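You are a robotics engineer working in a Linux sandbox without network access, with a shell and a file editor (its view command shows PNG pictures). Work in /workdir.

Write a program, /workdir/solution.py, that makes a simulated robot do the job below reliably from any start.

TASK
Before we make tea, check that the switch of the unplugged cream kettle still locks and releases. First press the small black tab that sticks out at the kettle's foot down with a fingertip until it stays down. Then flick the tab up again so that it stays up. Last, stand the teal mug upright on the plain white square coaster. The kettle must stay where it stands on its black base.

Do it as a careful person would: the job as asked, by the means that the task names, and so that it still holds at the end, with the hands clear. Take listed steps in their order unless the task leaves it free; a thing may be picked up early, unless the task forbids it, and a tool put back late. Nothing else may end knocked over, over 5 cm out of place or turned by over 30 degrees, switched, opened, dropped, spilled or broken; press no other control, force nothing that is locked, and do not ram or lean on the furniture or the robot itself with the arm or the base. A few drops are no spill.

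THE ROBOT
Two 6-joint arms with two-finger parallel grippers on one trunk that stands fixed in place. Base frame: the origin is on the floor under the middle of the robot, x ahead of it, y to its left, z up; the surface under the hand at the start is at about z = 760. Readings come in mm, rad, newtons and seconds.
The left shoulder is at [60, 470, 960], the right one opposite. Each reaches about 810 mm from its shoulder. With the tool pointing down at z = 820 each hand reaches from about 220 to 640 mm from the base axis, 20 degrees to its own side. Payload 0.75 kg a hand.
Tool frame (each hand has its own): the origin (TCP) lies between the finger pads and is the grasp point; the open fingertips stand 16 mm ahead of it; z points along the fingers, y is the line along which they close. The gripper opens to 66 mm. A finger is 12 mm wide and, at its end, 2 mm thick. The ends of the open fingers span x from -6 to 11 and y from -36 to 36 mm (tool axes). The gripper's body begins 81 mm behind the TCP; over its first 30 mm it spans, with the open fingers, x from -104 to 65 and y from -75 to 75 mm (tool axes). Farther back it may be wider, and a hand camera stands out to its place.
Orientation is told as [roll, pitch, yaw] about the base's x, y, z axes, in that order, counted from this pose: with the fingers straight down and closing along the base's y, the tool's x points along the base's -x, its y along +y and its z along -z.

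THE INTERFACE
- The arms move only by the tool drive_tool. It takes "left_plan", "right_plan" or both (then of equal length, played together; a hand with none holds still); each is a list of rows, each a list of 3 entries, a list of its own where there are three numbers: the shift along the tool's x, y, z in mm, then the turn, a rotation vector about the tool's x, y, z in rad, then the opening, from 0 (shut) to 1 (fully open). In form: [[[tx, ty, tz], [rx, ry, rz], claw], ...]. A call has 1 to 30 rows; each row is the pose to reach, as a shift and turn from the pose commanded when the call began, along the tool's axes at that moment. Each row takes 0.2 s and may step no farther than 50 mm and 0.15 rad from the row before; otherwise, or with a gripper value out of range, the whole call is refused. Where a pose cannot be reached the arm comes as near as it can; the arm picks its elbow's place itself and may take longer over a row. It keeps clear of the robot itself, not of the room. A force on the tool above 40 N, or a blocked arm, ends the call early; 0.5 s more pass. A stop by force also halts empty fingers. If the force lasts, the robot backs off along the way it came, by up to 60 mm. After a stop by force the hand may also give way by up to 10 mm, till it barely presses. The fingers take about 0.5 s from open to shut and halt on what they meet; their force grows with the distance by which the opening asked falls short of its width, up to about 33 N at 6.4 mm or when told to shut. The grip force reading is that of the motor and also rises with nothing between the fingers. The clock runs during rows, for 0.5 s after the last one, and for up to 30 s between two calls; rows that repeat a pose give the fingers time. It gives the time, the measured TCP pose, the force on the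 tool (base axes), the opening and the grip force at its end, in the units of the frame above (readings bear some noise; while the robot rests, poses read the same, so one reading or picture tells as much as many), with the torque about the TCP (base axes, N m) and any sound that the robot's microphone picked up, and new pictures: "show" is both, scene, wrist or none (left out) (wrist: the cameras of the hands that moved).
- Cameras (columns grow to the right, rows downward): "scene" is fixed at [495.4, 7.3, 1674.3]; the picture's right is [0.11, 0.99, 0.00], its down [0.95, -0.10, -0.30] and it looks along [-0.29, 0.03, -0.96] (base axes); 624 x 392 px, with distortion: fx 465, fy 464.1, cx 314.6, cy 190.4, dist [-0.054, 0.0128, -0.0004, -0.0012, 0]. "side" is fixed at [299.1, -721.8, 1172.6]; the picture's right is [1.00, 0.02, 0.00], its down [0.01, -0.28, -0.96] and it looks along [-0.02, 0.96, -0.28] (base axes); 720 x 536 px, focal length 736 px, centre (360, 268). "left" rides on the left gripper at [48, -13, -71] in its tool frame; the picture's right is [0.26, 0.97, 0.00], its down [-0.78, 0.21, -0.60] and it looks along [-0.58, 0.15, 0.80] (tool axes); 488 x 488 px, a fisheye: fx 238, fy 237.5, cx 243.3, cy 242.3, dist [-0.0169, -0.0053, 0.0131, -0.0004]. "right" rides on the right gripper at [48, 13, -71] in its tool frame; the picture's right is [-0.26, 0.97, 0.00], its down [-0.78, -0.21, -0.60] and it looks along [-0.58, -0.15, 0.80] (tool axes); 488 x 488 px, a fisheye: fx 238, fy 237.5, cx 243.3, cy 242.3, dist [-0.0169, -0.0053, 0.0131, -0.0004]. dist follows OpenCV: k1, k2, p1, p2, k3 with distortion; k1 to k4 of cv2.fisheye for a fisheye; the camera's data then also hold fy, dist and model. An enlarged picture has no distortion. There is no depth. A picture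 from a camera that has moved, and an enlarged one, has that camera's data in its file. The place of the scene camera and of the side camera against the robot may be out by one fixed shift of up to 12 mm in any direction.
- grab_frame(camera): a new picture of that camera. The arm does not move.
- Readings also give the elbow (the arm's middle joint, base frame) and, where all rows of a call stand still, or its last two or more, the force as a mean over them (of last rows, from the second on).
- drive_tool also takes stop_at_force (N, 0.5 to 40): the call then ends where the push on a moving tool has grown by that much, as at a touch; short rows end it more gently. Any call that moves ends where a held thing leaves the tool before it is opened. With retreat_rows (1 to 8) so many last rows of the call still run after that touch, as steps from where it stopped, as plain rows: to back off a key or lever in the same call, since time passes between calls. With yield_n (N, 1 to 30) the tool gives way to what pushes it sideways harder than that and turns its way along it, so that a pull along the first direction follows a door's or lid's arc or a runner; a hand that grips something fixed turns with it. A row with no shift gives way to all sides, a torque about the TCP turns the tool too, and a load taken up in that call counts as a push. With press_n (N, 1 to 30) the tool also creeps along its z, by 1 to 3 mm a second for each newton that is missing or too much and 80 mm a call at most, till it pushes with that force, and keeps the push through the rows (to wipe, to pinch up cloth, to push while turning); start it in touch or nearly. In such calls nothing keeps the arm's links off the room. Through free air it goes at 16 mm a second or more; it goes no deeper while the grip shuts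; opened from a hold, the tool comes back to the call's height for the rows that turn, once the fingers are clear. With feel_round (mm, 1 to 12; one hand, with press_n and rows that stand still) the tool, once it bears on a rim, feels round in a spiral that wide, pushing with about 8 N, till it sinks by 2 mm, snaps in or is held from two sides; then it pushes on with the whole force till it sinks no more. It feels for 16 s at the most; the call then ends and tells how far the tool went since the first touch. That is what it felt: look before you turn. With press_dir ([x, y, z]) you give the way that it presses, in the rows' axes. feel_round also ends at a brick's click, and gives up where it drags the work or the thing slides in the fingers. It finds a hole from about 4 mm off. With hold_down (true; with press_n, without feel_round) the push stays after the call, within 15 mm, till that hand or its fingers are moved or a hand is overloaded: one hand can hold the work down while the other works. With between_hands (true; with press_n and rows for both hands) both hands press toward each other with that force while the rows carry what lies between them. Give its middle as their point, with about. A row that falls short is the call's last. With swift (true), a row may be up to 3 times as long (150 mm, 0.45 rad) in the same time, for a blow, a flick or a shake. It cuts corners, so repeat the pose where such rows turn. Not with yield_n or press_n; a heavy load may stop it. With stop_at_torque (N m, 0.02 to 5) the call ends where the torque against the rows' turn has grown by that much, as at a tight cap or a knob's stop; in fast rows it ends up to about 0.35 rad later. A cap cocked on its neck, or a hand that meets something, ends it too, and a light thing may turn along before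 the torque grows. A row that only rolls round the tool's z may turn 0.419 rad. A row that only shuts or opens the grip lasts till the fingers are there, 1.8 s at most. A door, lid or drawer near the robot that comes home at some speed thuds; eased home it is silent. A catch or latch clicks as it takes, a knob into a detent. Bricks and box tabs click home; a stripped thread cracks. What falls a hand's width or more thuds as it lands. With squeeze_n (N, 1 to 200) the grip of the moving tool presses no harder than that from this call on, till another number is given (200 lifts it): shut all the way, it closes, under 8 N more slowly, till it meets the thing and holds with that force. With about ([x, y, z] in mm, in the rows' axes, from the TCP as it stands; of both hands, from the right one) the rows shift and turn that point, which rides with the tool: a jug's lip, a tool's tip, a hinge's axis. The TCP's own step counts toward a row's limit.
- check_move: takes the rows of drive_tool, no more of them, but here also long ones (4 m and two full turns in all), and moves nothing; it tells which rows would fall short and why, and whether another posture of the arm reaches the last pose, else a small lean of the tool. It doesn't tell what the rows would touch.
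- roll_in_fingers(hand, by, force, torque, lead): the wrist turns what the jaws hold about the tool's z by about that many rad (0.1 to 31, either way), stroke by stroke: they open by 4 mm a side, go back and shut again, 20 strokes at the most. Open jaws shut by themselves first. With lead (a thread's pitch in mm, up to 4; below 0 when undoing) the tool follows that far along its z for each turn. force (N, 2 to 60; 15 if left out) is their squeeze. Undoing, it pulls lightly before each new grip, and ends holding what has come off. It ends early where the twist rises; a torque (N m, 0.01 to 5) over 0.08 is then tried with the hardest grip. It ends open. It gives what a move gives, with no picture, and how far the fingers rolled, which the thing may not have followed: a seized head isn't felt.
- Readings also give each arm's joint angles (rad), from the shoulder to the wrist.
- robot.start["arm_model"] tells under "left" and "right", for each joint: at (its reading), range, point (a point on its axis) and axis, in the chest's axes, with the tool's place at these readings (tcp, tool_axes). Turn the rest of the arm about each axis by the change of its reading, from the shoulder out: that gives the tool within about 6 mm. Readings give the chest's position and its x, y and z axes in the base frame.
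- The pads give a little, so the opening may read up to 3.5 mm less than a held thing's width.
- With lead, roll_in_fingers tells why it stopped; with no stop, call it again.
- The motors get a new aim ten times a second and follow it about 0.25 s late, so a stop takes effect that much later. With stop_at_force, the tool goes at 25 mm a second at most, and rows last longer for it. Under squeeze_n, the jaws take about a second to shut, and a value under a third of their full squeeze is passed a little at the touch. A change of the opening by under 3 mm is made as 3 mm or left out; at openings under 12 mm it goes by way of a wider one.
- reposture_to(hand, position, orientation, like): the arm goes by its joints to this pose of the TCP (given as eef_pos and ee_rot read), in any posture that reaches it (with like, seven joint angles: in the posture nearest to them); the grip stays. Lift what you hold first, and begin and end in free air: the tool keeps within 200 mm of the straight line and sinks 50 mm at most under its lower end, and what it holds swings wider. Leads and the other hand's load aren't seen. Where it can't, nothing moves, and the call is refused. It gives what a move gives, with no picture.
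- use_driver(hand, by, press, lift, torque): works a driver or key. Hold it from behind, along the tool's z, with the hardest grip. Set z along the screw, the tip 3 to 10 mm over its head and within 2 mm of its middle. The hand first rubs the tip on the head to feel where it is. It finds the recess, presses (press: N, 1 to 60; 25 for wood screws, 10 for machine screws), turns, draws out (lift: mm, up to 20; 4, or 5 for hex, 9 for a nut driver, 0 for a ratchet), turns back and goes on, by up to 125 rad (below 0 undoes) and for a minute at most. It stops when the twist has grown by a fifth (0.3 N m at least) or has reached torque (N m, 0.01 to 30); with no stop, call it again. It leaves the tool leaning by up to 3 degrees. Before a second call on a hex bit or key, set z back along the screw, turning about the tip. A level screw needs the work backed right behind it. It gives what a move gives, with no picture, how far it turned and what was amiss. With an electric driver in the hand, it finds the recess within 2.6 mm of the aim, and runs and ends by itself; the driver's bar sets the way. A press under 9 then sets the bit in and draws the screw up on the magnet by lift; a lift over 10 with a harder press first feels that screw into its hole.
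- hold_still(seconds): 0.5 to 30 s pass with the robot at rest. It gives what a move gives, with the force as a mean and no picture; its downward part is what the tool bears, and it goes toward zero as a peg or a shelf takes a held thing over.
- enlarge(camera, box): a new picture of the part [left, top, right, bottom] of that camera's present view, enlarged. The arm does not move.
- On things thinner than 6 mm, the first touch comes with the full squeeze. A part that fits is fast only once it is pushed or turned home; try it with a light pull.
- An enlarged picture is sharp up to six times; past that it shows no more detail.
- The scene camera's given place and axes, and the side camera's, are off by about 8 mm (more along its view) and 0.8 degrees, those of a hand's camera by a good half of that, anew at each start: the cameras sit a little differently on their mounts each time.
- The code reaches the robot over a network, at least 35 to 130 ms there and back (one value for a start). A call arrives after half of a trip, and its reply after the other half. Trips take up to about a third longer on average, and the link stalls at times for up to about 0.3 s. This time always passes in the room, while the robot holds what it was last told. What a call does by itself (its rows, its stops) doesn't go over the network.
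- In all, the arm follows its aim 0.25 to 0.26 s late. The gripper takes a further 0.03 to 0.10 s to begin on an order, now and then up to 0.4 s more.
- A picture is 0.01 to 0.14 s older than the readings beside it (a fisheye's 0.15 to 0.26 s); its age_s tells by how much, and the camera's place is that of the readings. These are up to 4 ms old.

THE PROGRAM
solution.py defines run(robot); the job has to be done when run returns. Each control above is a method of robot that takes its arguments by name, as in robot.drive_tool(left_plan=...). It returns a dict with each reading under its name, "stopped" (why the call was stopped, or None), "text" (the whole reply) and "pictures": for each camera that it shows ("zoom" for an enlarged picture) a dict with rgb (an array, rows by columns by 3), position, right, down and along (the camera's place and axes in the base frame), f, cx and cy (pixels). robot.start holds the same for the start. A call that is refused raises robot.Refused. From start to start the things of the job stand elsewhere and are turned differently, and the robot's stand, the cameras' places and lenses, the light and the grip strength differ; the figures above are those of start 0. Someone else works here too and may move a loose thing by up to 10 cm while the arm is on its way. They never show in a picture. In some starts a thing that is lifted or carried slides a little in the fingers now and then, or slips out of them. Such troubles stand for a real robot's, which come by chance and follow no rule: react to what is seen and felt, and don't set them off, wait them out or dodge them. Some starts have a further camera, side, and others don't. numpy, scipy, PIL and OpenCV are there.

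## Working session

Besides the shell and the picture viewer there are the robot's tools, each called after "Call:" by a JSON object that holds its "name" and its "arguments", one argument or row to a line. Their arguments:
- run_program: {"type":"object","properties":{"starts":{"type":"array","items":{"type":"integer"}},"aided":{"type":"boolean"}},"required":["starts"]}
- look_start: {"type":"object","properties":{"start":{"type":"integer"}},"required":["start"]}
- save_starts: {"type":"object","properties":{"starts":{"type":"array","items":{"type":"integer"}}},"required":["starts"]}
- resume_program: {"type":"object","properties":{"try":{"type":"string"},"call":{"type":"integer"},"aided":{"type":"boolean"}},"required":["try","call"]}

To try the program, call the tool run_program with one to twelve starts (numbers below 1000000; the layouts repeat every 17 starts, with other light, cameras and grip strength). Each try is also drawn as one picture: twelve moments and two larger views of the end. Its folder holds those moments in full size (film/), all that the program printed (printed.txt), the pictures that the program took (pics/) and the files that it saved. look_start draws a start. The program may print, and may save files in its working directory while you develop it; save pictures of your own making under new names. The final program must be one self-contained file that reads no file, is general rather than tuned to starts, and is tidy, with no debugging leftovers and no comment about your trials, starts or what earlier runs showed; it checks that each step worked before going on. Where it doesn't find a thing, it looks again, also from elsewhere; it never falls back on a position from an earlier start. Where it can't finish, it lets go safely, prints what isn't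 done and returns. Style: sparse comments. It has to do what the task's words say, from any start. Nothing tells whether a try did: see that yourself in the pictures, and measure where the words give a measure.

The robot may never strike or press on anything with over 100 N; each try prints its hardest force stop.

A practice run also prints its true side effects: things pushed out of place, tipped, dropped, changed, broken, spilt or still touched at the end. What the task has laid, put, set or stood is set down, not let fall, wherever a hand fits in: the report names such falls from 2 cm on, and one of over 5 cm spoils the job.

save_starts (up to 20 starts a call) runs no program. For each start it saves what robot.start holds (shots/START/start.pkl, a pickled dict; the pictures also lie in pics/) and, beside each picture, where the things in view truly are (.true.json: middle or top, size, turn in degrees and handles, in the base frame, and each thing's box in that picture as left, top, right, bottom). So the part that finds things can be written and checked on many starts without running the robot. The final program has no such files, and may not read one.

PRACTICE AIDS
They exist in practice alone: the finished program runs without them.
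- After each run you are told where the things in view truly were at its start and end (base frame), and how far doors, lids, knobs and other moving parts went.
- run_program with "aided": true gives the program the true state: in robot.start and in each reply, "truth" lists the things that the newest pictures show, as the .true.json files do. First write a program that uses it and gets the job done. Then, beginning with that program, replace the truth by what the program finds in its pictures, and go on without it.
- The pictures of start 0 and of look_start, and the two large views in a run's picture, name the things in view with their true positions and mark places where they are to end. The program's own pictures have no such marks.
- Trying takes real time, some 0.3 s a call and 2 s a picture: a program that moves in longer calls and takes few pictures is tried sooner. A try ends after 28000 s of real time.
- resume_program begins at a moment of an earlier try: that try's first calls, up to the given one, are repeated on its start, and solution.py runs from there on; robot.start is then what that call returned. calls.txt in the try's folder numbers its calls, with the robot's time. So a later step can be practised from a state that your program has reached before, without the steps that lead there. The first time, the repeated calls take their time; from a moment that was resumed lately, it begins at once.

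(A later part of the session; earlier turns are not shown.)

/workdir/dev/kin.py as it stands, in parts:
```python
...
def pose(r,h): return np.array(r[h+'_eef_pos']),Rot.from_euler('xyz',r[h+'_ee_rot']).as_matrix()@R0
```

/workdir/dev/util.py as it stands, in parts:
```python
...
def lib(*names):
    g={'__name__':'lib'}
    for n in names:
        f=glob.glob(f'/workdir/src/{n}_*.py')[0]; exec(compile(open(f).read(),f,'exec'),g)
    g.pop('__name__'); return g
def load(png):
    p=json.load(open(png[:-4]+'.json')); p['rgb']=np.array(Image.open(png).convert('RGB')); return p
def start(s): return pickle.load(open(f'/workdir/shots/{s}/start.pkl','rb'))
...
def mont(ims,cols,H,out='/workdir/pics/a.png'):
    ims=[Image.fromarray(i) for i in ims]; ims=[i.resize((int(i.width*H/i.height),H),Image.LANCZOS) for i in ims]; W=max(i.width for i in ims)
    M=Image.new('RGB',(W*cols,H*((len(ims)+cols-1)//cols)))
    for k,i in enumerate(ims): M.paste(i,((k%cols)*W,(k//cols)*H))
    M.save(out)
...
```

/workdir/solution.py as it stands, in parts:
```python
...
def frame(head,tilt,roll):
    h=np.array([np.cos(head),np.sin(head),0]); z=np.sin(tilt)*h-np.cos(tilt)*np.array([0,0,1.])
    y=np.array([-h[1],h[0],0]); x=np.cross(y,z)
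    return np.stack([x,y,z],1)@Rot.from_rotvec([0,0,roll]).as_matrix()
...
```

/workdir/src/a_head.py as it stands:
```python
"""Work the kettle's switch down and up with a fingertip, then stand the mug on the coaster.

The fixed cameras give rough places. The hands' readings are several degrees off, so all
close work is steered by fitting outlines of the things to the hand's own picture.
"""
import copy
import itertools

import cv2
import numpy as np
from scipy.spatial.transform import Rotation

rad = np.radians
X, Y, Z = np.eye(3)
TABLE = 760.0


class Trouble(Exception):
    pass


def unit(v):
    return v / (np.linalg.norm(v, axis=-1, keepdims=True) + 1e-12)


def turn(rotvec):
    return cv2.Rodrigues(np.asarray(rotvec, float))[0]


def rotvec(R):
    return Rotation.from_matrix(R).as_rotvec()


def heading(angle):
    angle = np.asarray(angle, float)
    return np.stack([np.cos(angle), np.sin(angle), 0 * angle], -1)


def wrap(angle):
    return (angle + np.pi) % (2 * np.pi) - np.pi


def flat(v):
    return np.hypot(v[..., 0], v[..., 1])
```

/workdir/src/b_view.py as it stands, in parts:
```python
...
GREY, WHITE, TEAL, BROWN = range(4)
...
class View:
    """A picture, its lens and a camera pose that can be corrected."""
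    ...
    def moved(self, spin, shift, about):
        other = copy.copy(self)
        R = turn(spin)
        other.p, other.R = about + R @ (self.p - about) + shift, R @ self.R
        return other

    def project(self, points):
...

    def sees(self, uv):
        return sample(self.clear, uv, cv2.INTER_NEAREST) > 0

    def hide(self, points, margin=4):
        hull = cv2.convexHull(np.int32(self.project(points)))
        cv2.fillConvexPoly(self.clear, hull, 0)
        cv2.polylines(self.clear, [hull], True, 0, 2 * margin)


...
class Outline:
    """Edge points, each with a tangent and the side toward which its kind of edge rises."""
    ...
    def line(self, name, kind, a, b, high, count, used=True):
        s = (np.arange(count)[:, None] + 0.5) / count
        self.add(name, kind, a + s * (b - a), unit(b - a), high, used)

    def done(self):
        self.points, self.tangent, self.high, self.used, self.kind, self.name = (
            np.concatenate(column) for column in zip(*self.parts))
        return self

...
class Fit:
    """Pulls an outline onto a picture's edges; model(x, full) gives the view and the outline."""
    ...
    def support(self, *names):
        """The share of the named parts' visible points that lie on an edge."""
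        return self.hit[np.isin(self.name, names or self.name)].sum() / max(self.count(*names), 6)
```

View /workdir/pics/a.png

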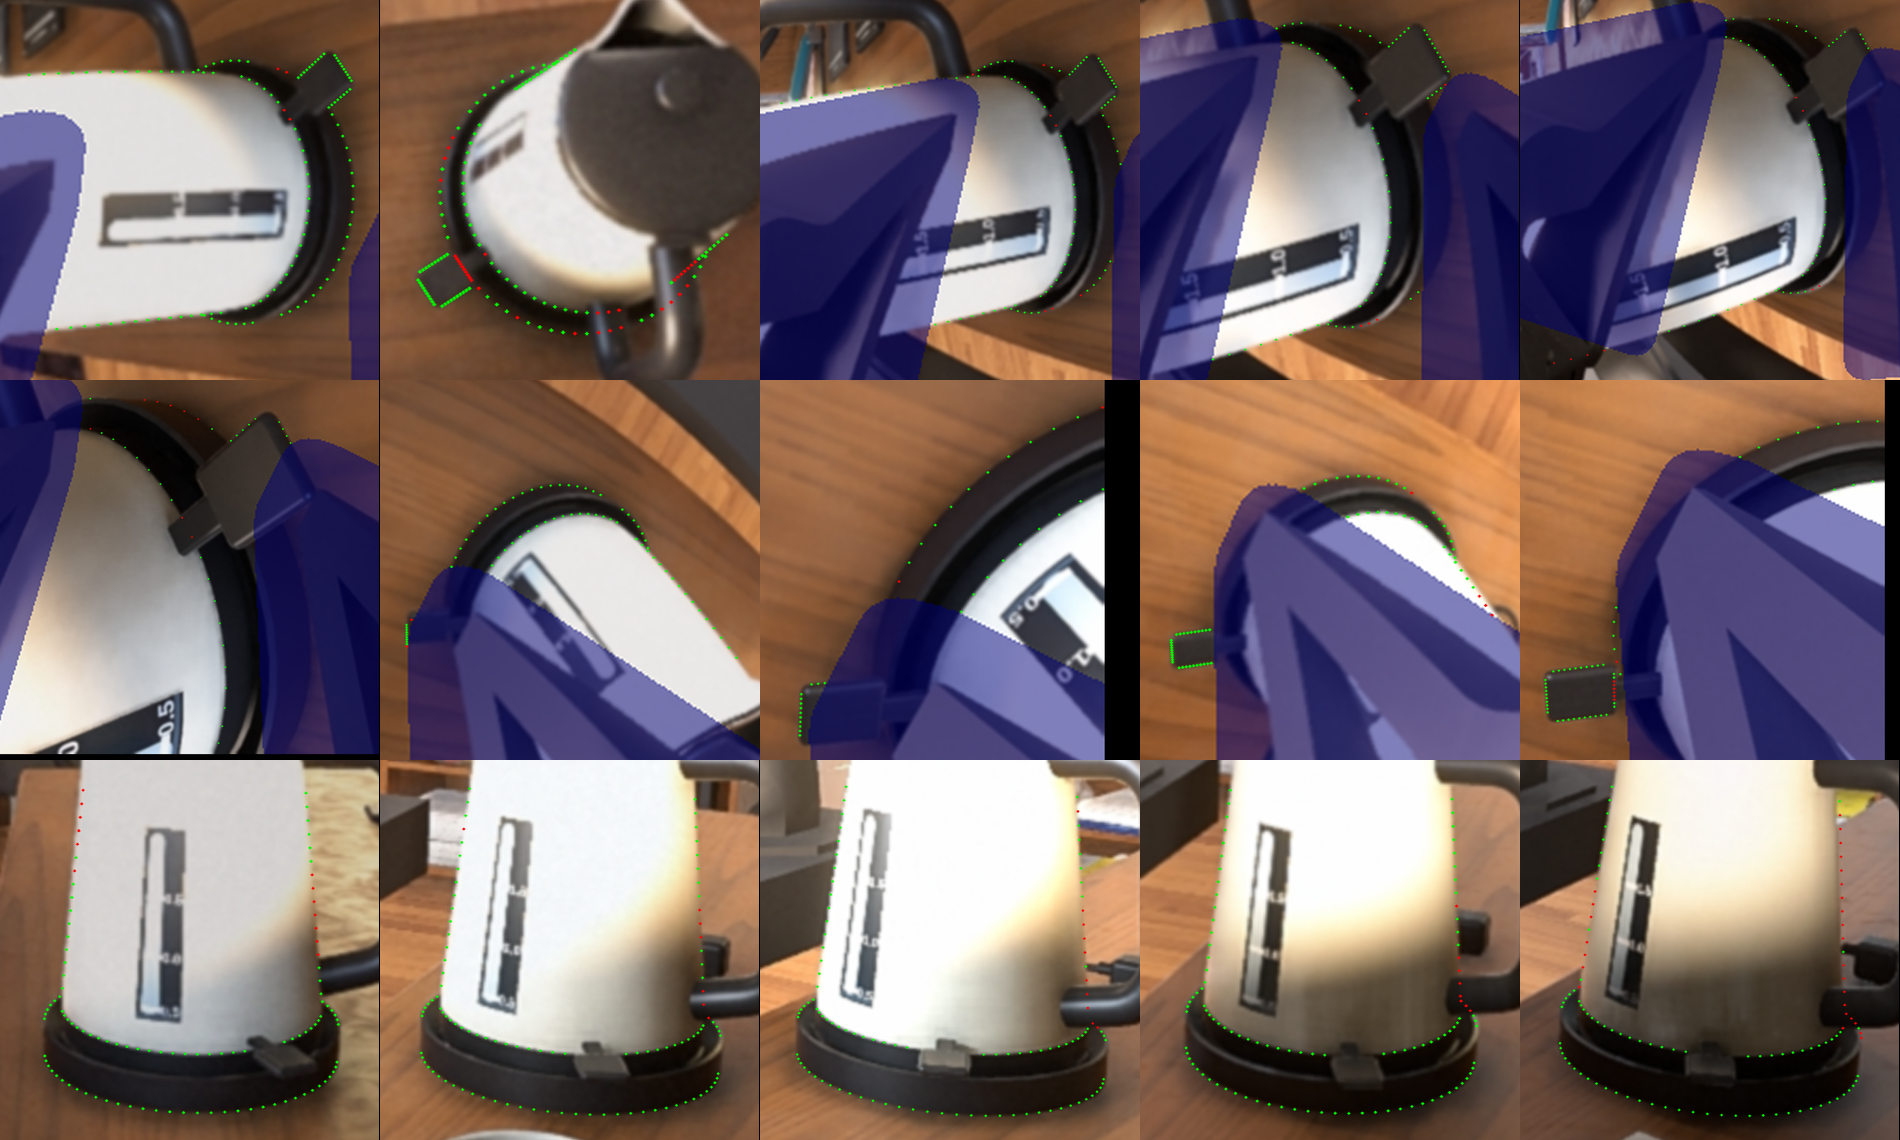

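```bash
cd /workdir; python - <<'E'
s=open('src/b_view.py').read()
s=s.replace('''    def sees(self, uv):''','''    def on_level(self, uv, z):
        """The points at height z that show at these pixels."""
        seen = (np.asarray(uv, float) - self.c) / self.f
        xy = seen.copy()
        for _ in range(12):
            size = flat(xy)[..., None] + 1e-9
            if self.model == "fisheye":
                ray = np.concatenate([xy * np.sin(size) / size, np.cos(size)], -1) @ self.R.T
            else:
                ray = np.concatenate([xy, np.ones_like(size)], -1) @ self.R.T
            xy += seen - (self.project(self.p + ray) - self.c) / self.f
        return self.p + ray * (z - self.p[2]) / np.minimum(ray[..., 2:], -1e-3)

    def sees(self, uv):''')
open('src/b_view.py','w').write(s)
E
cat > src/c_arm.py <<'E'
# ---------------------------------------------------------------- arms

UPPER_ARM, FOREARM, HAND = 305.85, 300.0, 199.8
JOINT_LOW = np.array([-3.0, -3.1, -0.2, -3.0, -1.8, -3.0])
JOINT_HIGH = np.array([3.0, -0.19, 2.85, 3.0, 2.16, 3.0])
# A joint trails its command by about this much (rad), whichever way it last moved.
STICTION = np.array([2.7, 16.5, 8.5, 4.0, 6.2, 4.5]) * 1e-3
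TOOL_DOWN = np.diag([-1.0, 1.0, -1.0])
FLANGE = np.array([[0, 0, 1.0], [0, 1, 0], [-1, 0, 0]])
FULL_OPENING = 66.0


def tool_frame(toward, tilt, roll=0.0):
    """Fingers leaning from straight down toward a heading, then rolled about their own line."""
    return turn(toward * Z) @ turn(-tilt * Y) @ TOOL_DOWN @ turn(roll * Z)


def finger_outline(width):
    outline = Outline()
    for side in (-1, 1):
        front, back = (np.array([x, side * (width / 2 - 0.85), 15]) for x in (8.6, -0.4))
        outline.line("tip", BROWN, front - X, back + X, 0.3 * Z - side * Y, 8)
        way = np.array([-0.38, side * 0.1, -1])
        outline.line("inner", BROWN, back + 1.5 * way, back + 30 * way, -side * Y, 16)
        corner, way = front + side * 3.2 * Y, np.array([0.21, side * 0.39, -1])
        outline.line("outer", BROWN, corner + 1.5 * way, corner + 24 * way, X + 0.5 * Z + 0.3 * side * Y, 16)
    return outline.done()


def finger_hull(side, width):
    slices = ((15, (-0.5, 8.6), (-1, 2.4)), (-15, (-12, 15), (-1, 14)), (-50, (-27, 26), (-1, 30)))
    return np.array([[x, side * (width / 2 + y), z] for z, xs, ys in slices for x in xs for y in ys])


class Arm:
    """One arm. Poses given to it and taken from it are true ones: readings plus the error last seen."""

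    def __init__(self, robot, hand):
        self.robot, self.hand = robot, hand
        self.side = 1 if hand == "left" else -1
        self.shoulder = np.array(robot.start["arm_model"][hand]["point"][1]) + robot.start["chest position"]
        self.spin, self.shift = np.eye(3), np.zeros(3)
        self.read(robot.start)
        self.aim, self.lag = self.q.copy(), np.zeros(6)
        self.opening = FULL_OPENING
        first = View(robot.start["pictures"][hand])
        self.lens = self.read_R.T @ (first.p - self.read_p), self.read_R.T @ first.R

    def read(self, reply):
        self.reply = reply
        self.read_p = np.array(reply[self.hand + "_eef_pos"], float)
        self.read_R = Rotation.from_euler("xyz", reply[self.hand + "_ee_rot"]).as_matrix() @ TOOL_DOWN
        self.width = reply[self.hand + "_gripper_width"]
        self.q = self.joints(self.read_p, self.read_R)

    @property
    def p(self):
        return self.read_p + self.shift

    @property
    def R(self):
        return self.spin @ self.read_R

    def joints(self, p, R):
        d = p - HAND * R[:, 2] - self.shoulder
        span = min(np.linalg.norm(d), UPPER_ARM + FOREARM - 1e-3)
        waist = np.arctan2(d[1], d[0])
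        lift = -np.arctan2(d[2], flat(d)) - np.arccos(
            (UPPER_ARM ** 2 + span ** 2 - FOREARM ** 2) / (2 * UPPER_ARM * span))
        elbow = np.arccos((span ** 2 - UPPER_ARM ** 2 - FOREARM ** 2) / (2 * UPPER_ARM * FOREARM))
        M = (turn(waist * Z) @ turn((lift + elbow) * Y)).T @ R @ FLANGE.T
        return np.array([waist, lift, elbow, np.arctan2(M[1, 0], -M[2, 0]),
                         np.arccos(np.clip(M[0, 0], -1, 1)), np.arctan2(M[0, 1], M[0, 2])])

    def pose_at(self, q):
        upper = turn(q[0] * Z) @ turn(q[1] * Y)
        fore = upper @ turn(q[2] * Y)
        R = fore @ turn(q[3] * X) @ turn(q[4] * Y) @ turn(q[5] * X) @ FLANGE
        return self.shoulder + UPPER_ARM * upper[:, 0] + FOREARM * fore[:, 0] + HAND * R[:, 2], R

    def slack(self, p, R):
        """How far (rad) the joints are from their limits at this pose; negative if out of reach."""
        q = self.joints(p - self.shift, self.spin.T @ R)
        return min(np.min(q - JOINT_LOW), np.min(JOINT_HIGH - q), q[2] - 0.3, q[4] - 0.15)

    def go(self, *points, R=None, speed=150.0, **options):
        """Moves the TCP along straight lines through the points, ending in the orientation R."""
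        corners = [self.read_p] + [p - self.shift for p in points]
        R = self.read_R if R is None else self.spin.T @ R
        marks = np.cumsum([0] + [np.linalg.norm(b - a) + 1e-6 for a, b in zip(corners, corners[1:])])
        goal = self.joints(corners[-1], R)
        turning = np.linalg.norm(rotvec(self.read_R.T @ R)) > 0.3 or abs(goal[5] - self.q[5]) > 2
        count = int(np.ceil(max(marks[-1] / (0.2 * speed), np.abs(goal - self.q).max() / 0.1)))
        shares = np.union1d(np.arange(1, count + 1) / count, marks[1:-1] / marks[-1])
        aims, q, lag = [], self.q, self.lag
        for share in shares:
            p = np.array([np.interp(share * marks[-1], marks, axis) for axis in np.transpose(corners)])
            if turning:
                there = self.joints(p, self.pose_at(self.q + share * (goal - self.q))[1])
            else:
                there = self.joints(p, self.read_R @ turn(share * rotvec(self.read_R.T @ R)))
            moving = np.abs(there - q) > 7e-4
            way = np.sign(there - q)
            lag = np.where(moving, way * np.maximum(STICTION, way * lag), lag)
            q = np.where(moving, there, q)
            aims.append(self.aim + q - self.q + lag - self.lag)
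        self.play(aims, **options)
        self.lag = np.clip(lag + q - self.q, -STICTION, STICTION)

    def play(self, aims, **options):
        path = [self.aim]
        for aim in aims:
            (p0, R0), (p1, R1), last = self.pose_at(path[-1]), self.pose_at(aim), path[-1]
            count = 1 + int(max(np.linalg.norm(p1 - p0) / 45, np.linalg.norm(rotvec(R0.T @ R1)) / 0.13))
            path += [last + (aim - last) * (i + 1) / count for i in range(count)]
        path = path[1:] + path[-1:]
        for first in range(0, len(path), 30):
            p0, R0 = self.pose_at(self.aim)
            poses = [self.pose_at(aim) for aim in path[first:first + 30]]
            rows = [[(R0.T @ (p - p0)).tolist(), rotvec(R0.T @ R).tolist(), self.opening / FULL_OPENING]
                    for p, R in poses]
            self.read(self.robot.drive_tool(**{self.hand + "_plan": rows}, **options))
            self.aim = path[first:first + 30][-1]
            if self.reply["stopped"] or "out of reach" in self.reply["text"]:
                self.aim, self.lag = self.q.copy(), np.zeros(6)
                raise Stopped(f"the {self.hand} arm was stopped: {self.reply['stopped'] or 'out of reach'}")

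    def settle(self, p, R=None, within=1.0, **options):
        R = self.R if R is None else R
        for _ in range(4):
            if np.linalg.norm(p - self.p) < within and np.linalg.norm(rotvec(self.R.T @ R)) < 0.015:
                break
            self.go(p, R=R, **options)

    def grip(self, opening, **options):
        self.opening = opening
        self.play([self.aim] * 3, **options)

    def look(self):
        view = View(self.robot.grab_frame(camera=self.hand)["pictures"][self.hand])
        view.p, view.R = self.p + self.R @ self.lens[0], self.R @ self.lens[1]
        for side in (-1, 1):
            view.hide(self.p + finger_hull(side, self.width) @ self.R.T)
        return view

    def correct(self, spin, shift):
        self.spin, self.shift = turn(spin) @ self.spin, self.shift + shift

    def calibrate(self, views):
        """Finds where the camera sits from the fingers' outline in pictures with differing backgrounds."""
        view = copy.copy(views[0])
        view.p, view.R = self.lens
        view.planes = np.max([v.planes for v in views], 0)
        view.clear = np.ones_like(view.clear)
        outline = finger_outline(self.width)
        fits = [Fit(lambda x, full: (view.moved(x[:3], x[3:], view.p), outline), [0, 0, 0, dx, dy, 0],
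                    [0.006] * 3 + [3] * 3, prior=np.zeros(6)) for dx in (-4, 0, 4) for dy in (-4, 0, 4)]
        best = max(fits, key=Fit.support)
        if best.support() > 0.55:
            self.lens = best.view.p, best.view.R
        return best


E
python - <<'E'
s=open('/workdir/src/a_head.py').read()
s=s.replace('''class Trouble(Exception):
    pass
''','''class Trouble(Exception):
    pass


class Stopped(Trouble):
    pass
''')
open('/workdir/src/a_head.py','w').write(s)
E
cat > dev/build.sh <<'E'
#!/bin/bash
# build.sh parts... : letters are src parts, anything else is a file
cd /workdir; : > solution.py
for p in "$@"; do if [ ${#p} = 1 ]; then cat src/${p}_*.py; else cat $p; fi >> solution.py; done
python -m py_compile solution.py
E
chmod +x dev/build.sh
cat > dev/trace.py <<'E'


import pickle
np.set_printoptions(precision=1, suppress=True, linewidth=200)
LOG = []


class Spy:
    def __init__(self, robot):
        self._r, self.start = robot, robot.start
        LOG.append(("start", {}, robot.start))

    def __getattr__(self, name):
        def call(**kw):
            r = getattr(self._r, name)(**kw)
            LOG.append((name, kw, r))
            extra = [l for l in r["text"].split("\n") if not l.startswith(("left_", "right_", "t:", "chest", "left joints", "right joints"))]
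            if name == "drive_tool" and any(l.strip() for l in extra):
                print("   text:", " | ".join(extra)[:200])
            return r
        return call


def dump():
    pickle.dump(LOG, open("log.pkl", "wb"))


def things():
    T = {}
    for _, _, r in LOG:
        T.update({t["name"]: t for t in r.get("truth", [])})
    return T
E
cat > dev/x4.py <<'E'


def mv(a, p, R=None, tag=''):
    p = np.array(p, float); R = a.R if R is None else R
    a.go(p, R=R); e1 = a.p - p
    a.settle(p, R)
    print(tag, a.hand, 'miss', e1, '->', a.p - p, np.degrees(rotvec(a.R @ R.T)), 'slack %.2f' % a.slack(p, R), 't', a.reply['t'])


def run(robot):
    robot = Spy(robot)
    L, Rr = Arm(robot, 'left'), Arm(robot, 'right')
    try:
        T = things(); K = np.array(T['kettle base']['centre'], float)
        m = T['mug']; M = np.array(m['centre']) - 19 * heading(rad(m['yaw'])); M[2] = 855
        mv(L, [L.p[0], L.p[1], 1100]); L.look()
        mv(Rr, [Rr.p[0], Rr.p[1], 1100]); Rr.look()
        mv(L, [330, 480, 1100], tool_frame(0, 0), 'park'); L.look()
        mv(Rr, [330, -420, 1100], tool_frame(0, 0), 'park'); Rr.look()
        robot.grab_frame(camera='scene')
        d = M - Rr.shoulder; a = np.arctan2(d[1], d[0])
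        R = tool_frame(a, rad(15)); G = M - 37 * R[:, 1]
        for back in (160, 100, 50, 30):
            mv(Rr, G - back * R[:, 2], R, 'mug%d' % back); Rr.look()
        for dz in (5, -3, 2, 2, -5, -2):
            mv(Rr, Rr.p + dz * Z, tag='dz%d' % dz)
        mv(Rr, G - 160 * R[:, 2], R)
        mv(Rr, [330, -420, 1100], tool_frame(0, 0), 'park')
        tab = K + 113 * heading(rad(-65)); tab[2] = 801
        mv(L, [tab[0] - 80, tab[1] - 70, 1090], tag='over'); L.look()
        R = tool_frame(rad(50), rad(50), rad(-90)); off = np.array([4, 33, 15.])
        mv(L, [tab[0] - 90, tab[1] - 90, 980], R, 'turn'); L.look()
        for back in (100, 60, 30):
            mv(L, tab - R @ off - back * R[:, 2], R, 'tab%d' % back); L.look()
    finally:
        dump()
E
dev/build.sh a b c dev/trace.py dev/x4.py; python - <<'E'
import sys; sys.path.insert(0,'/workdir/dev')
from util import *; import xlib
g=lib('a','b','c'); print(g['tool_frame'](.8,.7,-1.5)-xlib.frame(.8,.7,-1.5))
v=g['View'](start(0)['pictures']['left']); uv=np.array([[100.,200],[300,400]]); print(v.project(v.on_level(uv,760)))
v=g['View'](start(0)['pictures']['scene']); print(v.project(v.on_level(uv,760)))
E
```

```text
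[[ 0.  0.  0.]
 [ 0. -0.  0.]
 [ 0. -0.  0.]]
[[100. 200.]
 [300. 400.]]
[[100. 200.]
 [300. 400.]]
```

Call:
{"name": "run_program", "arguments": {
  "starts": [0,2,5],
  "aided": true
}}

```text
start 0: the program ran to its end; ended at 92 s after 83 calls; force stops 0; side effects: none; picture: runs/007_start0/film.png
truly, at the start (base frame, mm): kettle switch middle [397.0, 169.0, 798.0], turned to 0.0 degrees (shut 0.0, open 14.0); mug middle [419.0, -135.0, 807.0], turned -41.0 degrees; blank coaster middle [292.0, 1.0, 762.0], turned 0.0 degrees; kettle lid middle [353.0, 270.0, 975.0], turned to -0.0 degrees (shut 0.0, open 82.0); kettle middle [381.0, 267.0, 874.0], turned -5.0 degrees; kettle base middle [350.0, 270.0, 771.0], turned -5.0 degrees; gift tag middle [530.0, 100.0, 761.0], turned -86.0 degrees; gift tag middle [530.0, 30.0, 761.0], turned -88.0 degrees; kettle cord middle [344.0, 423.0, 769.0]; kettle plug middle [390.0, 470.0, 774.0], turned -90.0 degrees; gift tag middle [645.0, 100.0, 761.0], turned -85.0 degrees; blank card middle [700.0, 215.0, 761.0], turned -89.0 degrees; blank card middle [700.0, 330.0, 761.0], turned -89.0 degrees; seal press lever middle [637.0, 530.0, 912.0], turned to -0.0 degrees (shut 0.0, open 38.0)
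truly, at the end (base frame, mm): kettle switch middle [397.0, 169.0, 798.0], turned to 0.0 degrees (shut 0.0, open 14.0); mug middle [419.0, -135.0, 807.0], turned -41.0 degrees; blank coaster middle [292.0, 1.0, 762.0], turned 0.0 degrees; kettle middle [381.0, 267.0, 874.0], turned -5.0 degrees; kettle base middle [350.0, 270.0, 771.0], turned -5.0 degrees; kettle lid middle [353.0, 270.0, 975.0], turned to -0.0 degrees (shut 0.0, open 82.0); gift tag middle [530.0, 100.0, 761.0], turned -86.0 degrees; gift tag middle [530.0, 30.0, 761.0], turned -88.0 degrees; gift tag middle [645.0, 100.0, 761.0], turned -85.0 degrees; kettle cord middle [344.0, 423.0, 769.0]; kettle plug middle [390.0, 470.0, 774.0], turned -90.0 degrees; blank card middle [700.0, 215.0, 761.0], turned -89.0 degrees; bookmark middle [710.0, 20.0, 761.0], turned -90.0 degrees; blank card middle [700.0, 330.0, 761.0], turned -89.0 degrees; tape dispenser middle [520.0, -380.0, 796.0], turned -90.0 degrees; embosser plate middle [655.0, -170.0, 796.0], slid to 0.0 (shut 0.0, open 185.0)
truly, parts that move: kettle switch turns from 0 (shut) to 14 (open) degrees: 0 at the start, 0 to 0 on the way, 0 at the end; kettle lid turns from 0 (shut) to 82 (open) degrees: -0 at the start, -0 to -0 on the way, -0 at the end; seal press lever turns from 0 (shut) to 38 (open) degrees: -0 at the start, -0 to -0 on the way, -0 at the end; hole punch lever turns from 0 (shut) to 32 (open) degrees: -0 at the start, -0 to -0 on the way, -0 at the end; embosser plate slides from 0 (shut) to 185 (open) mm: 0 at the start, 0 to 0 on the way, 0 at the end; embosser crank turns from 0 (shut) to 800 (open) degrees: 0 at the start, 0 to 0 on the way, 0 at the end; embosser roller turns from 0 (shut) to 360 (open) degrees: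 0 at the start, 0 to 0 on the way, 0 at the end; foil press power switch slides from 0 (shut) to 12 (open) mm: 0 at the start, 0 to 0 on the way, 0 at the end
 left miss [-1.1  0.7 -1.3] -> [-0.3  0.  -0.6] [ 0.   0.1 -0.1] slack 0.37 t 4.6
 right miss [ 0.   0.5 -2. ] -> [0.3 0.2 0.5] [ 0.3 -0.2 -0.2] slack 0.33 t 10.0
park left miss [-2.3  0.8  0.6] -> [ 0.5  0.5 -0.1] [-0.1  0.2  0. ] slack 0.47 t 15.0
park right miss [-3.  -0.8  0.9] -> [ 0.   0.4 -1.2] [-0.   0.3  0.2] slack 0.47 t 22.5
mug160 right miss [-1.9  5.1  1.8] -> [ 0.6 -0.7 -0.2] [0.2 0.  0.2] slack 1.00 t 27.4
mug100 right miss [ 1.  -1.7  1. ] -> [-0.6 -0.8 -0.1] [-0.1 -0.1  0.2] slack 0.84 t 33.0
mug50 right miss [0.5 2.1 0.7] -> [-0.3  0.4 -0.8] [-0.1  0.1  0.4] slack 0.72 t 35.4
mug30 right miss [ 0.5 -0.1 -0.1] -> [ 0.5 -0.1 -0.1] [ 0.1 -0.1  0.2] slack 0.67 t 36.6
dz5 right miss [ 0.  -0.4 -2.3] -> [0.1 0.4 0.4] [-0.  -0.  -0.3] slack 0.69 t 38.8
dz-3 right miss [0.4 0.1 2. ] -> [ 0.4 -0.2  0.7] [ 0.1  0.3 -0.4] slack 0.68 t 43.9
dz2 right miss [ 0.5 -0.1 -0.5] -> [ 0.5 -0.1 -0.5] [-0.2  0.2 -0.1] slack 0.69 t 44.9
dz2 right miss [0.7 0.6 1.1] -> [ 0.  -0.7  0.1] [-0.1 -0.1  0.1] slack 0.70 t 47.9
dz-5 right miss [0.9 0.2 2. ] -> [-0.3  0.8  0. ] [0.2 0.1 0.2] slack 0.69 t 50.0
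dz-2 right miss [-0.6 -0.4  0.1] -> [-0.6 -0.4  0.1] [0. 0. 0.] slack 0.68 t 51.0
 right miss [ 2.7 -2.5 -1. ] -> [ 0.  -0.1  0.7] [-0.  -0.3 -0.2] slack 1.00 t 56.9
park right miss [ 0.  -2.6  0.3] -> [-0.2  0.5 -0.7] [0.  0.  0.2] slack 0.47 t 62.6
over left miss [-4.9 -4.3  0.6] -> [-2.1 -0.5  0.2] [ 0.   0.3 -0.3] slack 0.35 t 70.0
turn left miss [ 0.5  0.5 -0.7] -> [-0.2  0.4 -0.6] [ 0.2  0.1 -0.2] slack 0.27 t 79.9
tab100 left miss [0.7 0.1 1.2] -> [ 0.9 -1.  -0.5] [-0.1  0.  -0.3] slack 0.50 t 85.8
tab60 left miss [ 0.1  0.3 -0.4] -> [ 0.1  0.3 -0.4] [-0.2 -0.1  0. ] slack 0.50 t 87.2
tab30 left miss [0.5 0.3 1.4] -> [0.1 0.5 0.4] [0.3 0.  0.1] slack 0.49 t 91.4

start 2: the program ran to its end; ended at 111 s after 98 calls; force stops 0; side effects: none; picture: runs/007_start2/film.png
truly, at the start (base frame, mm): kettle switch middle [447.0, 169.0, 798.0], turned to 0.0 degrees (shut 0.0, open 14.0); mug middle [504.0, -96.0, 807.0], turned -17.0 degrees; blank coaster middle [338.0, -41.0, 762.0], turned -10.0 degrees; kettle lid middle [403.0, 270.0, 975.0], turned to -0.0 degrees (shut 0.0, open 82.0); kettle middle [431.0, 267.0, 874.0], turned -5.0 degrees; kettle base middle [400.0, 270.0, 771.0], turned -5.0 degrees; gift tag middle [580.0, 30.0, 761.0], turned -88.0 degrees; gift tag middle [580.0, 100.0, 761.0], turned -86.0 degrees; kettle cord middle [394.0, 423.0, 769.0]; embosser plate middle [705.0, -170.0, 796.0], slid to 0.0 (shut 0.0, open 185.0)
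truly, at the end (base frame, mm): kettle switch middle [447.0, 169.0, 798.0], turned to 0.0 degrees (shut 0.0, open 14.0); mug middle [467.0, -57.0, 807.0], turned -15.0 degrees; blank coaster middle [338.0, -41.0, 762.0], turned -10.0 degrees; kettle middle [431.0, 267.0, 874.0], turned -5.0 degrees; kettle base middle [400.0, 270.0, 771.0], turned -5.0 degrees; kettle lid middle [403.0, 270.0, 975.0], turned to -0.0 degrees (shut 0.0, open 82.0); gift tag middle [580.0, 100.0, 761.0], turned -86.0 degrees; gift tag middle [580.0, 30.0, 761.0], turned -88.0 degrees; kettle cord middle [394.0, 423.0, 769.0]; gift tag middle [695.0, 100.0, 761.0], turned -85.0 degrees; kettle plug middle [440.0, 470.0, 774.0], turned -90.0 degrees; blank card middle [750.0, 215.0, 761.0], turned -89.0 degrees; blank card middle [750.0, 330.0, 761.0], turned -89.0 degrees; bookmark middle [760.0, 20.0, 761.0], turned -90.0 degrees; tape dispenser middle [570.0, -380.0, 796.0], turned -90.0 degrees; embosser plate middle [705.0, -170.0, 796.0], slid to 0.0 (shut 0.0, open 185.0)
truly, parts that move: kettle switch turns from 0 (shut) to 14 (open) degrees: 0 at the start, 0 to 0 on the way, 0 at the end; kettle lid turns from 0 (shut) to 82 (open) degrees: -0 at the start, -0 to -0 on the way, -0 at the end; embosser plate slides from 0 (shut) to 185 (open) mm: 0 at the start, 0 to 0 on the way, 0 at the end; seal press lever turns from 0 (shut) to 38 (open) degrees: -0 at the start, -0 to -0 on the way, -0 at the end; foil press power switch slides from 0 (shut) to 12 (open) mm: 0 at the start, 0 to 0 on the way, 0 at the end; embosser roller turns from 0 (shut) to 360 (open) degrees: 0 at the start, 0 to 0 on the way, 0 at the end; embosser crank turns from 0 (shut) to 800 (open) degrees: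 0 at the start, 0 to 0 on the way, 0 at the end
 left miss [ 0.  -0.4 -1.6] -> [ 0.6 -0.1 -0.2] [ 0.2 -0.3 -0.1] slack 0.41 t 4.3
 right miss [-1.5 -1.  -0.5] -> [-0.1  0.7  0.2] [-0.1  0.2  0.1] slack 0.08 t 7.4
park left miss [-1.1  0.4  2. ] -> [-0.4  0.   0.6] [-0.4  0.  -0.1] slack 0.47 t 11.7
park right miss [3.6 1.6 3.9] -> [-2.1  1.8  0.4] [0.1 0.1 0.1] slack 0.47 t 19.2
mug160 right miss [-3.1  7.9 -3.8] -> [ 0.9 -0.1  0.3] [-0.  -0.1  0.1] slack 0.67 t 25.8
mug100 right miss [-0.  -1.3  3.3] -> [ 1.9 -0.9  0.7] [ 0.4 -0.2 -0.1] slack 0.68 t 31.5
mug50 right miss [ 0.  -2.6  5.1] -> [-1.3 -0.6 -2.1] [-0.3  0.5  0. ] slack 0.59 t 37.2
mug30 right miss [0.7 0.7 2.8] -> [0.1 0.2 0.4] [ 0.1  0.2 -0.2] slack 0.55 t 42.7
dz5 right miss [ 0.7  0.  -1.8] -> [-0.5  0.4  0.1] [0.3 0.1 0.1] slack 0.55 t 47.0
dz-3 right miss [-0.1 -0.5  0.7] -> [-0.1 -0.5  0.7] [ 0.1 -0.  -0.2] slack 0.55 t 48.1
dz2 right miss [-1.4 -1.3  0.2] -> [-0.1  0.  -0.1] [-0.1  0.3  0.1] slack 0.56 t 53.2
dz2 right miss [-0.3 -1.1 -1.4] -> [-0.5  1.6  0.4] [ 0.4  0.1 -0.2] slack 0.56 t 58.4
dz-5 right miss [ 1.6  0.  -1.4] -> [-0.7 -1.2  0.5] [-0.1  0.1 -0. ] slack 0.55 t 63.6
dz-2 right miss [0.4 0.2 2.2] -> [0.3 0.4 0.7] [ 0.1 -0.2 -0. ] slack 0.55 t 65.6
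 right miss [ 0.5 -2.5  1.3] -> [-0.3 -0.4 -0.6] [-0.   0.3  0.1] slack 0.67 t 70.5
park right miss [ 0.9 -2.3 -2.6] -> [ 0.9  1.3 -0.2] [0.1 0.1 0.2] slack 0.47 t 77.7
over left miss [-3.1 -1.8 -1.6] -> [ 0.   0.1 -1.5] [ 0.4 -0.  -0.1] slack 0.24 t 85.4
turn left miss [-1.3 -1.1  1.5] -> [ 0.1 -0.4 -0.7] [-0.1  0.1  0. ] slack 0.27 t 97.6
tab100 left miss [1.2 1.2 0.7] -> [-0.   0.1  0.1] [ 0.6  0.2 -0.3] slack 0.39 t 101.5
tab60 left miss [ 0.3 -1.9  0.8] -> [-0.6 -0.6 -0.4] [-0.1  0.1 -0.1] slack 0.42 t 107.0
tab30 left miss [-2.9  2.5 -0. ] -> [-0.3  0.2 -0.3] [0.  0.1 0.1] slack 0.42 t 110.5

start 5: the program crashed; ended at 102 s after 83 calls; force stops 0; side effects: none; picture: runs/007_start5/film.png
truly, at the start (base frame, mm): kettle switch middle [447.0, 119.0, 798.0], turned to 0.0 degrees (shut 0.0, open 14.0); mug middle [534.0, -156.0, 807.0], turned -130.0 degrees; blank coaster middle [426.0, -13.0, 762.0], turned 94.0 degrees; kettle lid middle [404.0, 220.0, 975.0], turned to -0.0 degrees (shut 0.0, open 82.0); kettle middle [431.0, 217.0, 874.0], turned -5.0 degrees; kettle base middle [400.0, 220.0, 771.0], turned -5.0 degrees; kettle cord middle [395.0, 373.0, 769.0]; gift tag middle [580.0, 50.0, 761.0], turned -86.0 degrees; gift tag middle [580.0, -20.0, 761.0], turned -88.0 degrees; kettle plug middle [440.0, 420.0, 774.0], turned -90.0 degrees
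truly, at the end (base frame, mm): kettle switch middle [447.0, 119.0, 798.0], turned to 0.0 degrees (shut 0.0, open 14.0); mug middle [534.0, -156.0, 807.0], turned -130.0 degrees; blank coaster middle [426.0, -13.0, 762.0], turned 94.0 degrees; kettle base middle [400.0, 220.0, 771.0], turned -5.0 degrees; kettle middle [431.0, 217.0, 874.0], turned -5.0 degrees; kettle lid middle [404.0, 220.0, 975.0], turned to -0.0 degrees (shut 0.0, open 82.0); kettle cord middle [395.0, 373.0, 769.0]; kettle plug middle [440.0, 420.0, 774.0], turned -90.0 degrees; tape dispenser middle [570.0, -430.0, 796.0], turned -90.0 degrees; gift tag middle [580.0, 50.0, 761.0], turned -86.0 degrees
truly, parts that move: kettle switch turns from 0 (shut) to 14 (open) degrees: 0 at the start, 0 to 0 on the way, 0 at the end; kettle lid turns from 0 (shut) to 82 (open) degrees: -0 at the start, -0 to -0 on the way, -0 at the end; seal press lever turns from 0 (shut) to 38 (open) degrees: -0 at the start, -0 to -0 on the way, -0 at the end; hole punch lever turns from 0 (shut) to 32 (open) degrees: -0 at the start, -0 to -0 on the way, -0 at the end; embosser plate slides from 0 (shut) to 185 (open) mm: 0 at the start, 0 to 0 on the way, 0 at the end; embosser roller turns from 0 (shut) to 360 (open) degrees: 0 at the start, 0 to 0 on the way, 0 at the end; embosser crank turns from 0 (shut) to 800 (open) degrees: 0 at the start, 0 to 0 on the way, 0 at the end; foil press power switch slides from 0 (shut) to 12 (open) mm: 0 at the start, 0 to 0 on the way, 0 at the end
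 left miss [ 0.  -0.7 -2. ] -> [0.1 0.5 0.1] [ 0.1  0.1 -0. ] slack 0.34 t 4.4
 right miss [ 0.2 -0.2 -0.9] -> [ 0.2 -0.2 -0.9] [-0.3  0.2  0. ] slack 0.38 t 5.8
park left miss [-2.1  1.6 -0.2] -> [-2.6  0.7  0.7] [ 0.1 -0.4  0. ] slack 0.47 t 13.3
park right miss [-0.2 -1.  -1.4] -> [-0.1 -0.3  0.3] [ 0.   0.1 -0.1] slack 0.47 t 18.6
mug160 right miss [-1.8  8.  -2. ] -> [ 0.9 -1.3  0.4] [-0.1 -0.2 -0.3] slack 0.56 t 26.0
mug100 right miss [-1.   0.8  5.3] -> [-0.2 -0.3 -0.7] [-0.2  0.2  0. ] slack 0.61 t 30.7
mug50 right miss [-1.   1.3  1.4] -> [-0.6 -0.6 -1.1] [-0.2  0.2  0.3] slack 0.53 t 36.6
mug30 right miss [0.  1.2 3.6] -> [ 0.   0.2 -0.4] [-0.1  0.2  0.1] slack 0.49 t 38.8
dz5 right miss [ 0.  -0.2 -2.1] -> [ 0.5 -0.1 -1.5] [ 0.1 -0.3 -0.1] slack 0.49 t 44.1
dz-3 right miss [1.3 0.8 2.9] -> [-0.6 -0.3  0.3] [ 0.2  0.2 -0.2] slack 0.49 t 48.3
dz2 right miss [-1.  -1.3 -1.3] -> [0.9 0.5 0.3] [ 0.2 -0.2 -0.2] slack 0.49 t 53.6
dz2 right miss [-0.8 -0.8 -1.3] -> [ 0.7 -0.1  0.6] [0. 0. 0.] slack 0.49 t 55.6
dz-5 right miss [0.  0.  1.8] -> [-0.3 -0.9 -4.4] [-0.2  0.2 -0. ] slack 0.49 t 60.7
dz-2 right miss [ 0.1 -0.2  1.9] -> [-0.8 -0.2  0.2] [-0.   0.1 -0. ] slack 0.48 t 64.8
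 right miss [ 0.2 -1.9 -4.7] -> [-0.4 -1.7 -0.4] [-0.5  0.  -0.2] slack 0.56 t 70.9
park right miss [-1.9 -1.9  3.6] -> [ 0.4 -0.6 -0.5] [-0.1  0.3  0.1] slack 0.47 t 76.0
over left miss [-12.    5.1  -4.7] -> [-5.2  9.5 -6.6] [0.3 0.  0.5] slack -0.30 t 84.1
   text: left hand out of reach, approached as far as the arm can: row 10 (row 10: the arm would meet the robot's body; short by 17.0 mm and 0.035 rad)
Traceback (most recent call last):
  File "solution.py", line 441, in run
    mv(L, [tab[0] - 90, tab[1] - 90, 980], R, 'turn'); L.look()
    ~~^^^^^^^^^^^^^^^^^^^^^^^^^^^^^^^^^^^^^^^^^^^^^^^
  File "solution.py", line 415, in mv
    a.settle(p, R)
    ~~~~~~~~^^^^^^
  File "solution.py", line 347, in settle
    self.go(p, R=R, **options)
    ~~~~~~~^^^^^^^^^^^^^^^^^^^
  File "solution.py", line 321, in go
    self.play(aims, **options)
    ~~~~~~~~~^^^^^^^^^^^^^^^^^
  File "solution.py", line 340, in play
    raise Stopped(f"the {self.hand} arm was stopped: {self.reply['stopped'] or 'out of reach'}")
<run_path>.Stopped: the left arm was stopped: out of reach
```

```bash
cd /workdir; cat > dev/fr4.py <<'E'
import sys; sys.path.insert(0,'dev')
from util import *; import kin
from scipy.spatial.transform import Rotation as Rot
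np.set_printoptions(precision=1,suppress=True,linewidth=200,formatter={'float':lambda v:'%6.1f'%v})
log=pickle.load(open(sys.argv[1]+'/log.pkl','rb')); h=sys.argv[2]
p,R=kin.pose(log[0][2],h); qc=kin.ik(h,p,R); qm=qc.copy(); k=0
for name,kw,r in log[1:]:
    if name=='drive_tool' and h+'_plan' in kw:
        row=kw[h+'_plan'][-1]; p=p+R@row[0]; R=R@Rot.from_rotvec(row[1]).as_matrix()
        c=kin.ik(h,p,R); m=kin.ik(h,*kin.pose(r,h)); k+=1
        if int(sys.argv[3])<=k<int(sys.argv[4]): print(k,len(kw[h+'_plan']),'dc',(c-qc)*1e3,'dm',(m-qm)*1e3,'lag',(c-m)*1e3)
        qc,qm=c,m
E
python dev/fr4.py runs/007_start5 right 10 52
```

```text
10 4 dc [   3.5  109.7   64.5    8.3 -141.3   -4.5] dm [   4.9   64.0   71.6    7.0 -146.2   -8.5] lag [   5.1   10.2    3.6   -8.4   -1.2    1.3]
11 2 dc [  -5.4   13.5  -17.0   -8.0   12.4    9.0] dm [  -0.8   17.0   -7.5   -3.1   11.4    6.0] lag [   0.6    6.8   -5.9  -13.3   -0.2    4.4]
12 2 dc [   0.0  -33.0   -0.0    8.0  -12.4   -9.0] dm [   0.3   -0.3   -0.4    3.5   -9.0   -6.8] lag [   0.3  -25.9   -5.5   -8.8   -3.5    2.2]
13 2 dc [  -0.9   -3.1    0.0   -8.0   12.4    9.0] dm [  -0.4   -0.5   -2.5   -4.7    8.7    5.3] lag [  -0.2  -28.5   -3.0  -12.0    0.2    5.9]
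14 4 dc [   6.7  115.3   31.7    8.4 -112.0   -9.3] dm [   2.8   78.3   20.7    7.4 -106.5   -2.3] lag [   3.8    8.5    8.0  -11.0   -5.4   -1.1]
15 2 dc [  -5.4    4.0  -17.0   -8.0   12.4    9.0] dm [  -0.3    5.6   -4.7   -7.1   10.6    1.0] lag [  -1.4    6.9   -4.3  -11.9   -3.5    6.9]
16 2 dc [  -1.2  -33.0   17.0    8.0  -12.4    0.0] dm [  -0.1    1.4    1.1    3.4   -5.3    3.2] lag [  -2.5  -27.5   11.6   -7.3  -10.7    3.7]
17 2 dc [  -1.1   -3.0   -0.0   -8.0   -3.5   -8.5] dm [  -3.3   -1.5    4.1   -2.9   -6.8   -2.8] lag [  -0.4  -29.0    7.5  -12.4   -7.3   -1.9]
18 2 dc [   5.4   -1.5  -16.4    8.0   12.4    0.0] dm [   2.2   -0.3   -2.8    0.8    6.1   -4.0] lag [   2.8  -30.2   -6.1   -5.2   -1.0    2.1]
19 2 dc [  -0.0   70.5   -4.4    1.5  -47.5    8.9] dm [   0.8   29.9   -1.3    6.6  -42.2    5.7] lag [   2.1   10.4   -9.2  -10.4   -6.3    5.3]
20 2 dc [  -0.0    7.6   -3.1   -8.0   12.4   -9.0] dm [   0.1   11.1   -8.7   -5.4   10.3   -2.1] lag [   2.0    7.0   -3.6  -13.0   -4.2   -1.6]
21 2 dc [   0.0  -34.5  -13.8   -0.0   19.1    0.0] dm [  -0.4    0.3  -11.4    0.1   16.1   -6.0] lag [   2.4  -27.9   -5.9  -13.1   -1.3    4.5]
22 2 dc [   0.0   -5.3   17.0   -0.0  -12.4    8.8] dm [   0.6   -0.0   -1.3   -3.0    1.1    7.8] lag [   1.8  -33.1   12.4  -10.1  -14.8    5.4]
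23 2 dc [   0.0   -5.3    4.6    7.7   -4.2   -9.0] dm [  -0.3    0.6    7.0    2.6  -12.4   -0.6] lag [   2.0  -39.0   10.0   -5.0   -6.5   -3.0]
24 2 dc [  -0.0   -5.8  -17.0   -0.0   12.4   -0.9] dm [   0.4   -7.4  -10.8    3.8   13.4   -5.9] lag [   1.6  -37.4    3.7   -8.8   -7.5    2.1]
25 2 dc [  -0.0   33.0   17.0   -7.8  -12.4    9.0] dm [  -0.6    0.9   15.6   -4.5  -16.8    6.0] lag [   2.3   -5.3    5.2  -12.1   -3.2    5.1]
26 2 dc [   0.0    3.0   12.1   -0.0  -19.5    0.0] dm [   0.3   -0.3    2.5   -0.7  -11.3    1.6] lag [   1.9   -2.0   14.7  -11.4  -11.4    3.4]
27 2 dc [  -0.0    3.3    2.3    7.3   12.4   -8.2] dm [   0.4   -1.2   11.8    0.5   -2.5   -3.9] lag [   1.5    2.5    5.2   -4.6    3.6   -0.9]
28 2 dc [  -4.8    4.6  -17.0   -0.0    6.0    9.0] dm [  -1.8    2.4  -10.3    6.4   14.3    0.1] lag [  -1.4    4.6   -1.5  -11.1   -4.8    8.0]
29 2 dc [   5.4    2.1   17.0   -7.7  -12.4    2.0] dm [   0.0    0.0    3.4   -2.5   -7.6    3.1] lag [   3.9    6.7   12.1  -16.2   -9.6    6.9]
30 2 dc [   0.0  -35.0  -17.7   -0.0   17.6    0.0] dm [   0.9    0.9   -5.9   -6.7   15.6    3.2] lag [   3.1  -29.1    0.4   -9.6   -7.6    3.7]
31 2 dc [  -5.4   -2.9   17.0    7.9  -12.4   -7.8] dm [  -2.2   -0.5    2.5    7.2   -8.5   -6.6] lag [  -0.2  -31.5   14.9   -8.9  -11.5    2.6]
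32 2 dc [   5.4   -2.4   -0.0   -0.0   -1.9    9.0] dm [   2.6   -1.2    3.3   -0.5   -4.1    2.7] lag [   2.7  -32.6   11.6   -8.4   -9.2    8.9]
33 2 dc [  -5.4   -1.1  -16.8   -0.0   12.4    0.8] dm [  -1.5   -0.7   -3.1    0.2    8.8    5.3] lag [  -1.2  -33.1   -2.2   -8.6   -5.6    4.4]
34 2 dc [  -0.0   -0.0    0.0   -0.0  -12.4   -9.0] dm [   0.1   -0.2   -0.5    0.1  -11.2   -1.0] lag [  -1.3  -32.8   -1.6   -8.7   -6.8   -3.7]
35 2 dc [   0.0   -2.2   -3.8    0.0   13.0   -0.0] dm [  -0.4   -0.0   -3.6   -0.5   10.6   -0.0] lag [  -0.9  -35.0   -1.9   -8.2   -4.4   -3.6]
36 2 dc [   0.0   -1.9   -0.0   -0.0  -12.4    0.0] dm [  -0.4   -0.3   -4.7    0.6   -1.9   -0.7] lag [  -0.5  -36.6    2.9   -8.8  -14.9   -3.0]
37 2 dc [  -0.0   37.9   20.2    0.0  -13.1   -0.0] dm [   0.2   -1.8   15.6   -0.4  -20.8    0.1] lag [  -0.7    3.1    7.4   -8.4   -7.2   -3.1]
38 2 dc [  -0.0    6.8  -17.0    0.0   12.4   -0.0] dm [  -0.3    0.8   -1.0    0.5    3.2   -2.5] lag [  -0.4    9.1   -8.6   -8.8    2.0   -0.6]
39 2 dc [  -0.0    6.0   -6.4    0.0    4.5    8.0] dm [  -0.3   10.8  -12.4    0.7   10.6    2.3] lag [  -0.1    4.3   -2.6   -9.5   -4.1    5.0]
40 2 dc [   0.0  -33.0   17.0   -0.0  -12.4    0.0] dm [   0.5    1.7    6.4    0.2  -11.1    0.2] lag [  -0.6  -30.4    8.0   -9.7   -5.4    4.8]
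41 2 dc [   0.0   -6.5   -0.0   -7.2   12.4   -0.0] dm [  -1.1   -1.3    4.2   -0.7    0.1   -1.8] lag [   0.6  -35.7    3.8  -16.2    6.9    6.6]
42 2 dc [  -0.0   35.1    7.7    0.0  -17.5   -0.0] dm [   0.1   -0.0    0.4   -1.7   -0.5   -0.9] lag [   0.4   -0.6   11.1  -14.4  -10.2    7.5]
43 2 dc [  -0.0    2.1    2.7    8.1   -4.7    0.8] dm [   0.0    0.0    1.2    4.5   -3.9    2.5] lag [   0.4    1.5   12.6  -10.9  -10.9    5.8]
44 2 dc [  -0.0    2.1    1.5   -8.0   -0.7   -9.0] dm [   0.1    0.5   11.2   -7.9  -12.2   -3.8] lag [   0.3    3.1    2.9  -11.0    0.5    0.6]
45 2 dc [  -0.0    1.6  -17.0    8.0   12.4    9.0] dm [  -0.1   -0.3   -7.3    5.8   13.0    2.9] lag [   0.4    5.0   -6.8   -8.8   -0.0    6.7]
46 6 dc [  -3.3 -240.5  -82.6  -12.2  289.6  -10.4] dm [  -4.6 -205.7  -71.0   -6.2  281.4    0.5] lag [   1.7  -29.8  -18.4  -14.9    8.2   -4.2]
47 2 dc [   5.0   -1.9  -11.6    8.0    6.7   -3.3] dm [   2.6   -0.3  -21.4    2.2   16.8   -7.2] lag [   4.0  -31.4   -8.6   -9.1   -1.9   -0.3]
48 2 dc [   0.0   -1.6   17.0   -8.0  -12.4    9.0] dm [   0.4   -0.3    0.7   -8.0   -8.0    7.0] lag [   3.7  -32.8    7.7   -9.0   -6.2    1.7]
49 2 dc [   0.0   -1.3    9.1    8.0   -2.0   -9.0] dm [  -0.0   -1.9   15.5    8.5   -8.9   -8.1] lag [   3.7  -32.1    1.3   -9.6    0.6    0.8]
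50 2 dc [   0.0    0.0  -17.0   -8.0   12.4    9.0] dm [   0.2   -1.1   -2.9   -9.3    9.3    8.3] lag [   3.5  -31.0  -12.8   -8.2    3.7    1.5]
51 12 dc [-341.7 -768.5  689.1  -11.4  354.0  250.9] dm [-347.1 -783.1  675.0   -5.5  348.6  245.0] lag [   8.9  -16.4    1.3  -14.1    9.1    7.4]
```

```bash
cd /workdir; python - <<'E'
import sys; sys.path.insert(0,'dev')
from util import *
ims=[]
for s in(0,2,5):
    log=pickle.load(open(f'runs/007_start{s}/log.pkl','rb'))
    P=[r['pictures']['right']['rgb'] for n,kw,r in log if n=='grab_frame' and kw['camera']=='right']
    ims+=P[2:6]
mont(ims,4,460)
E
```

```text
(no output)
```

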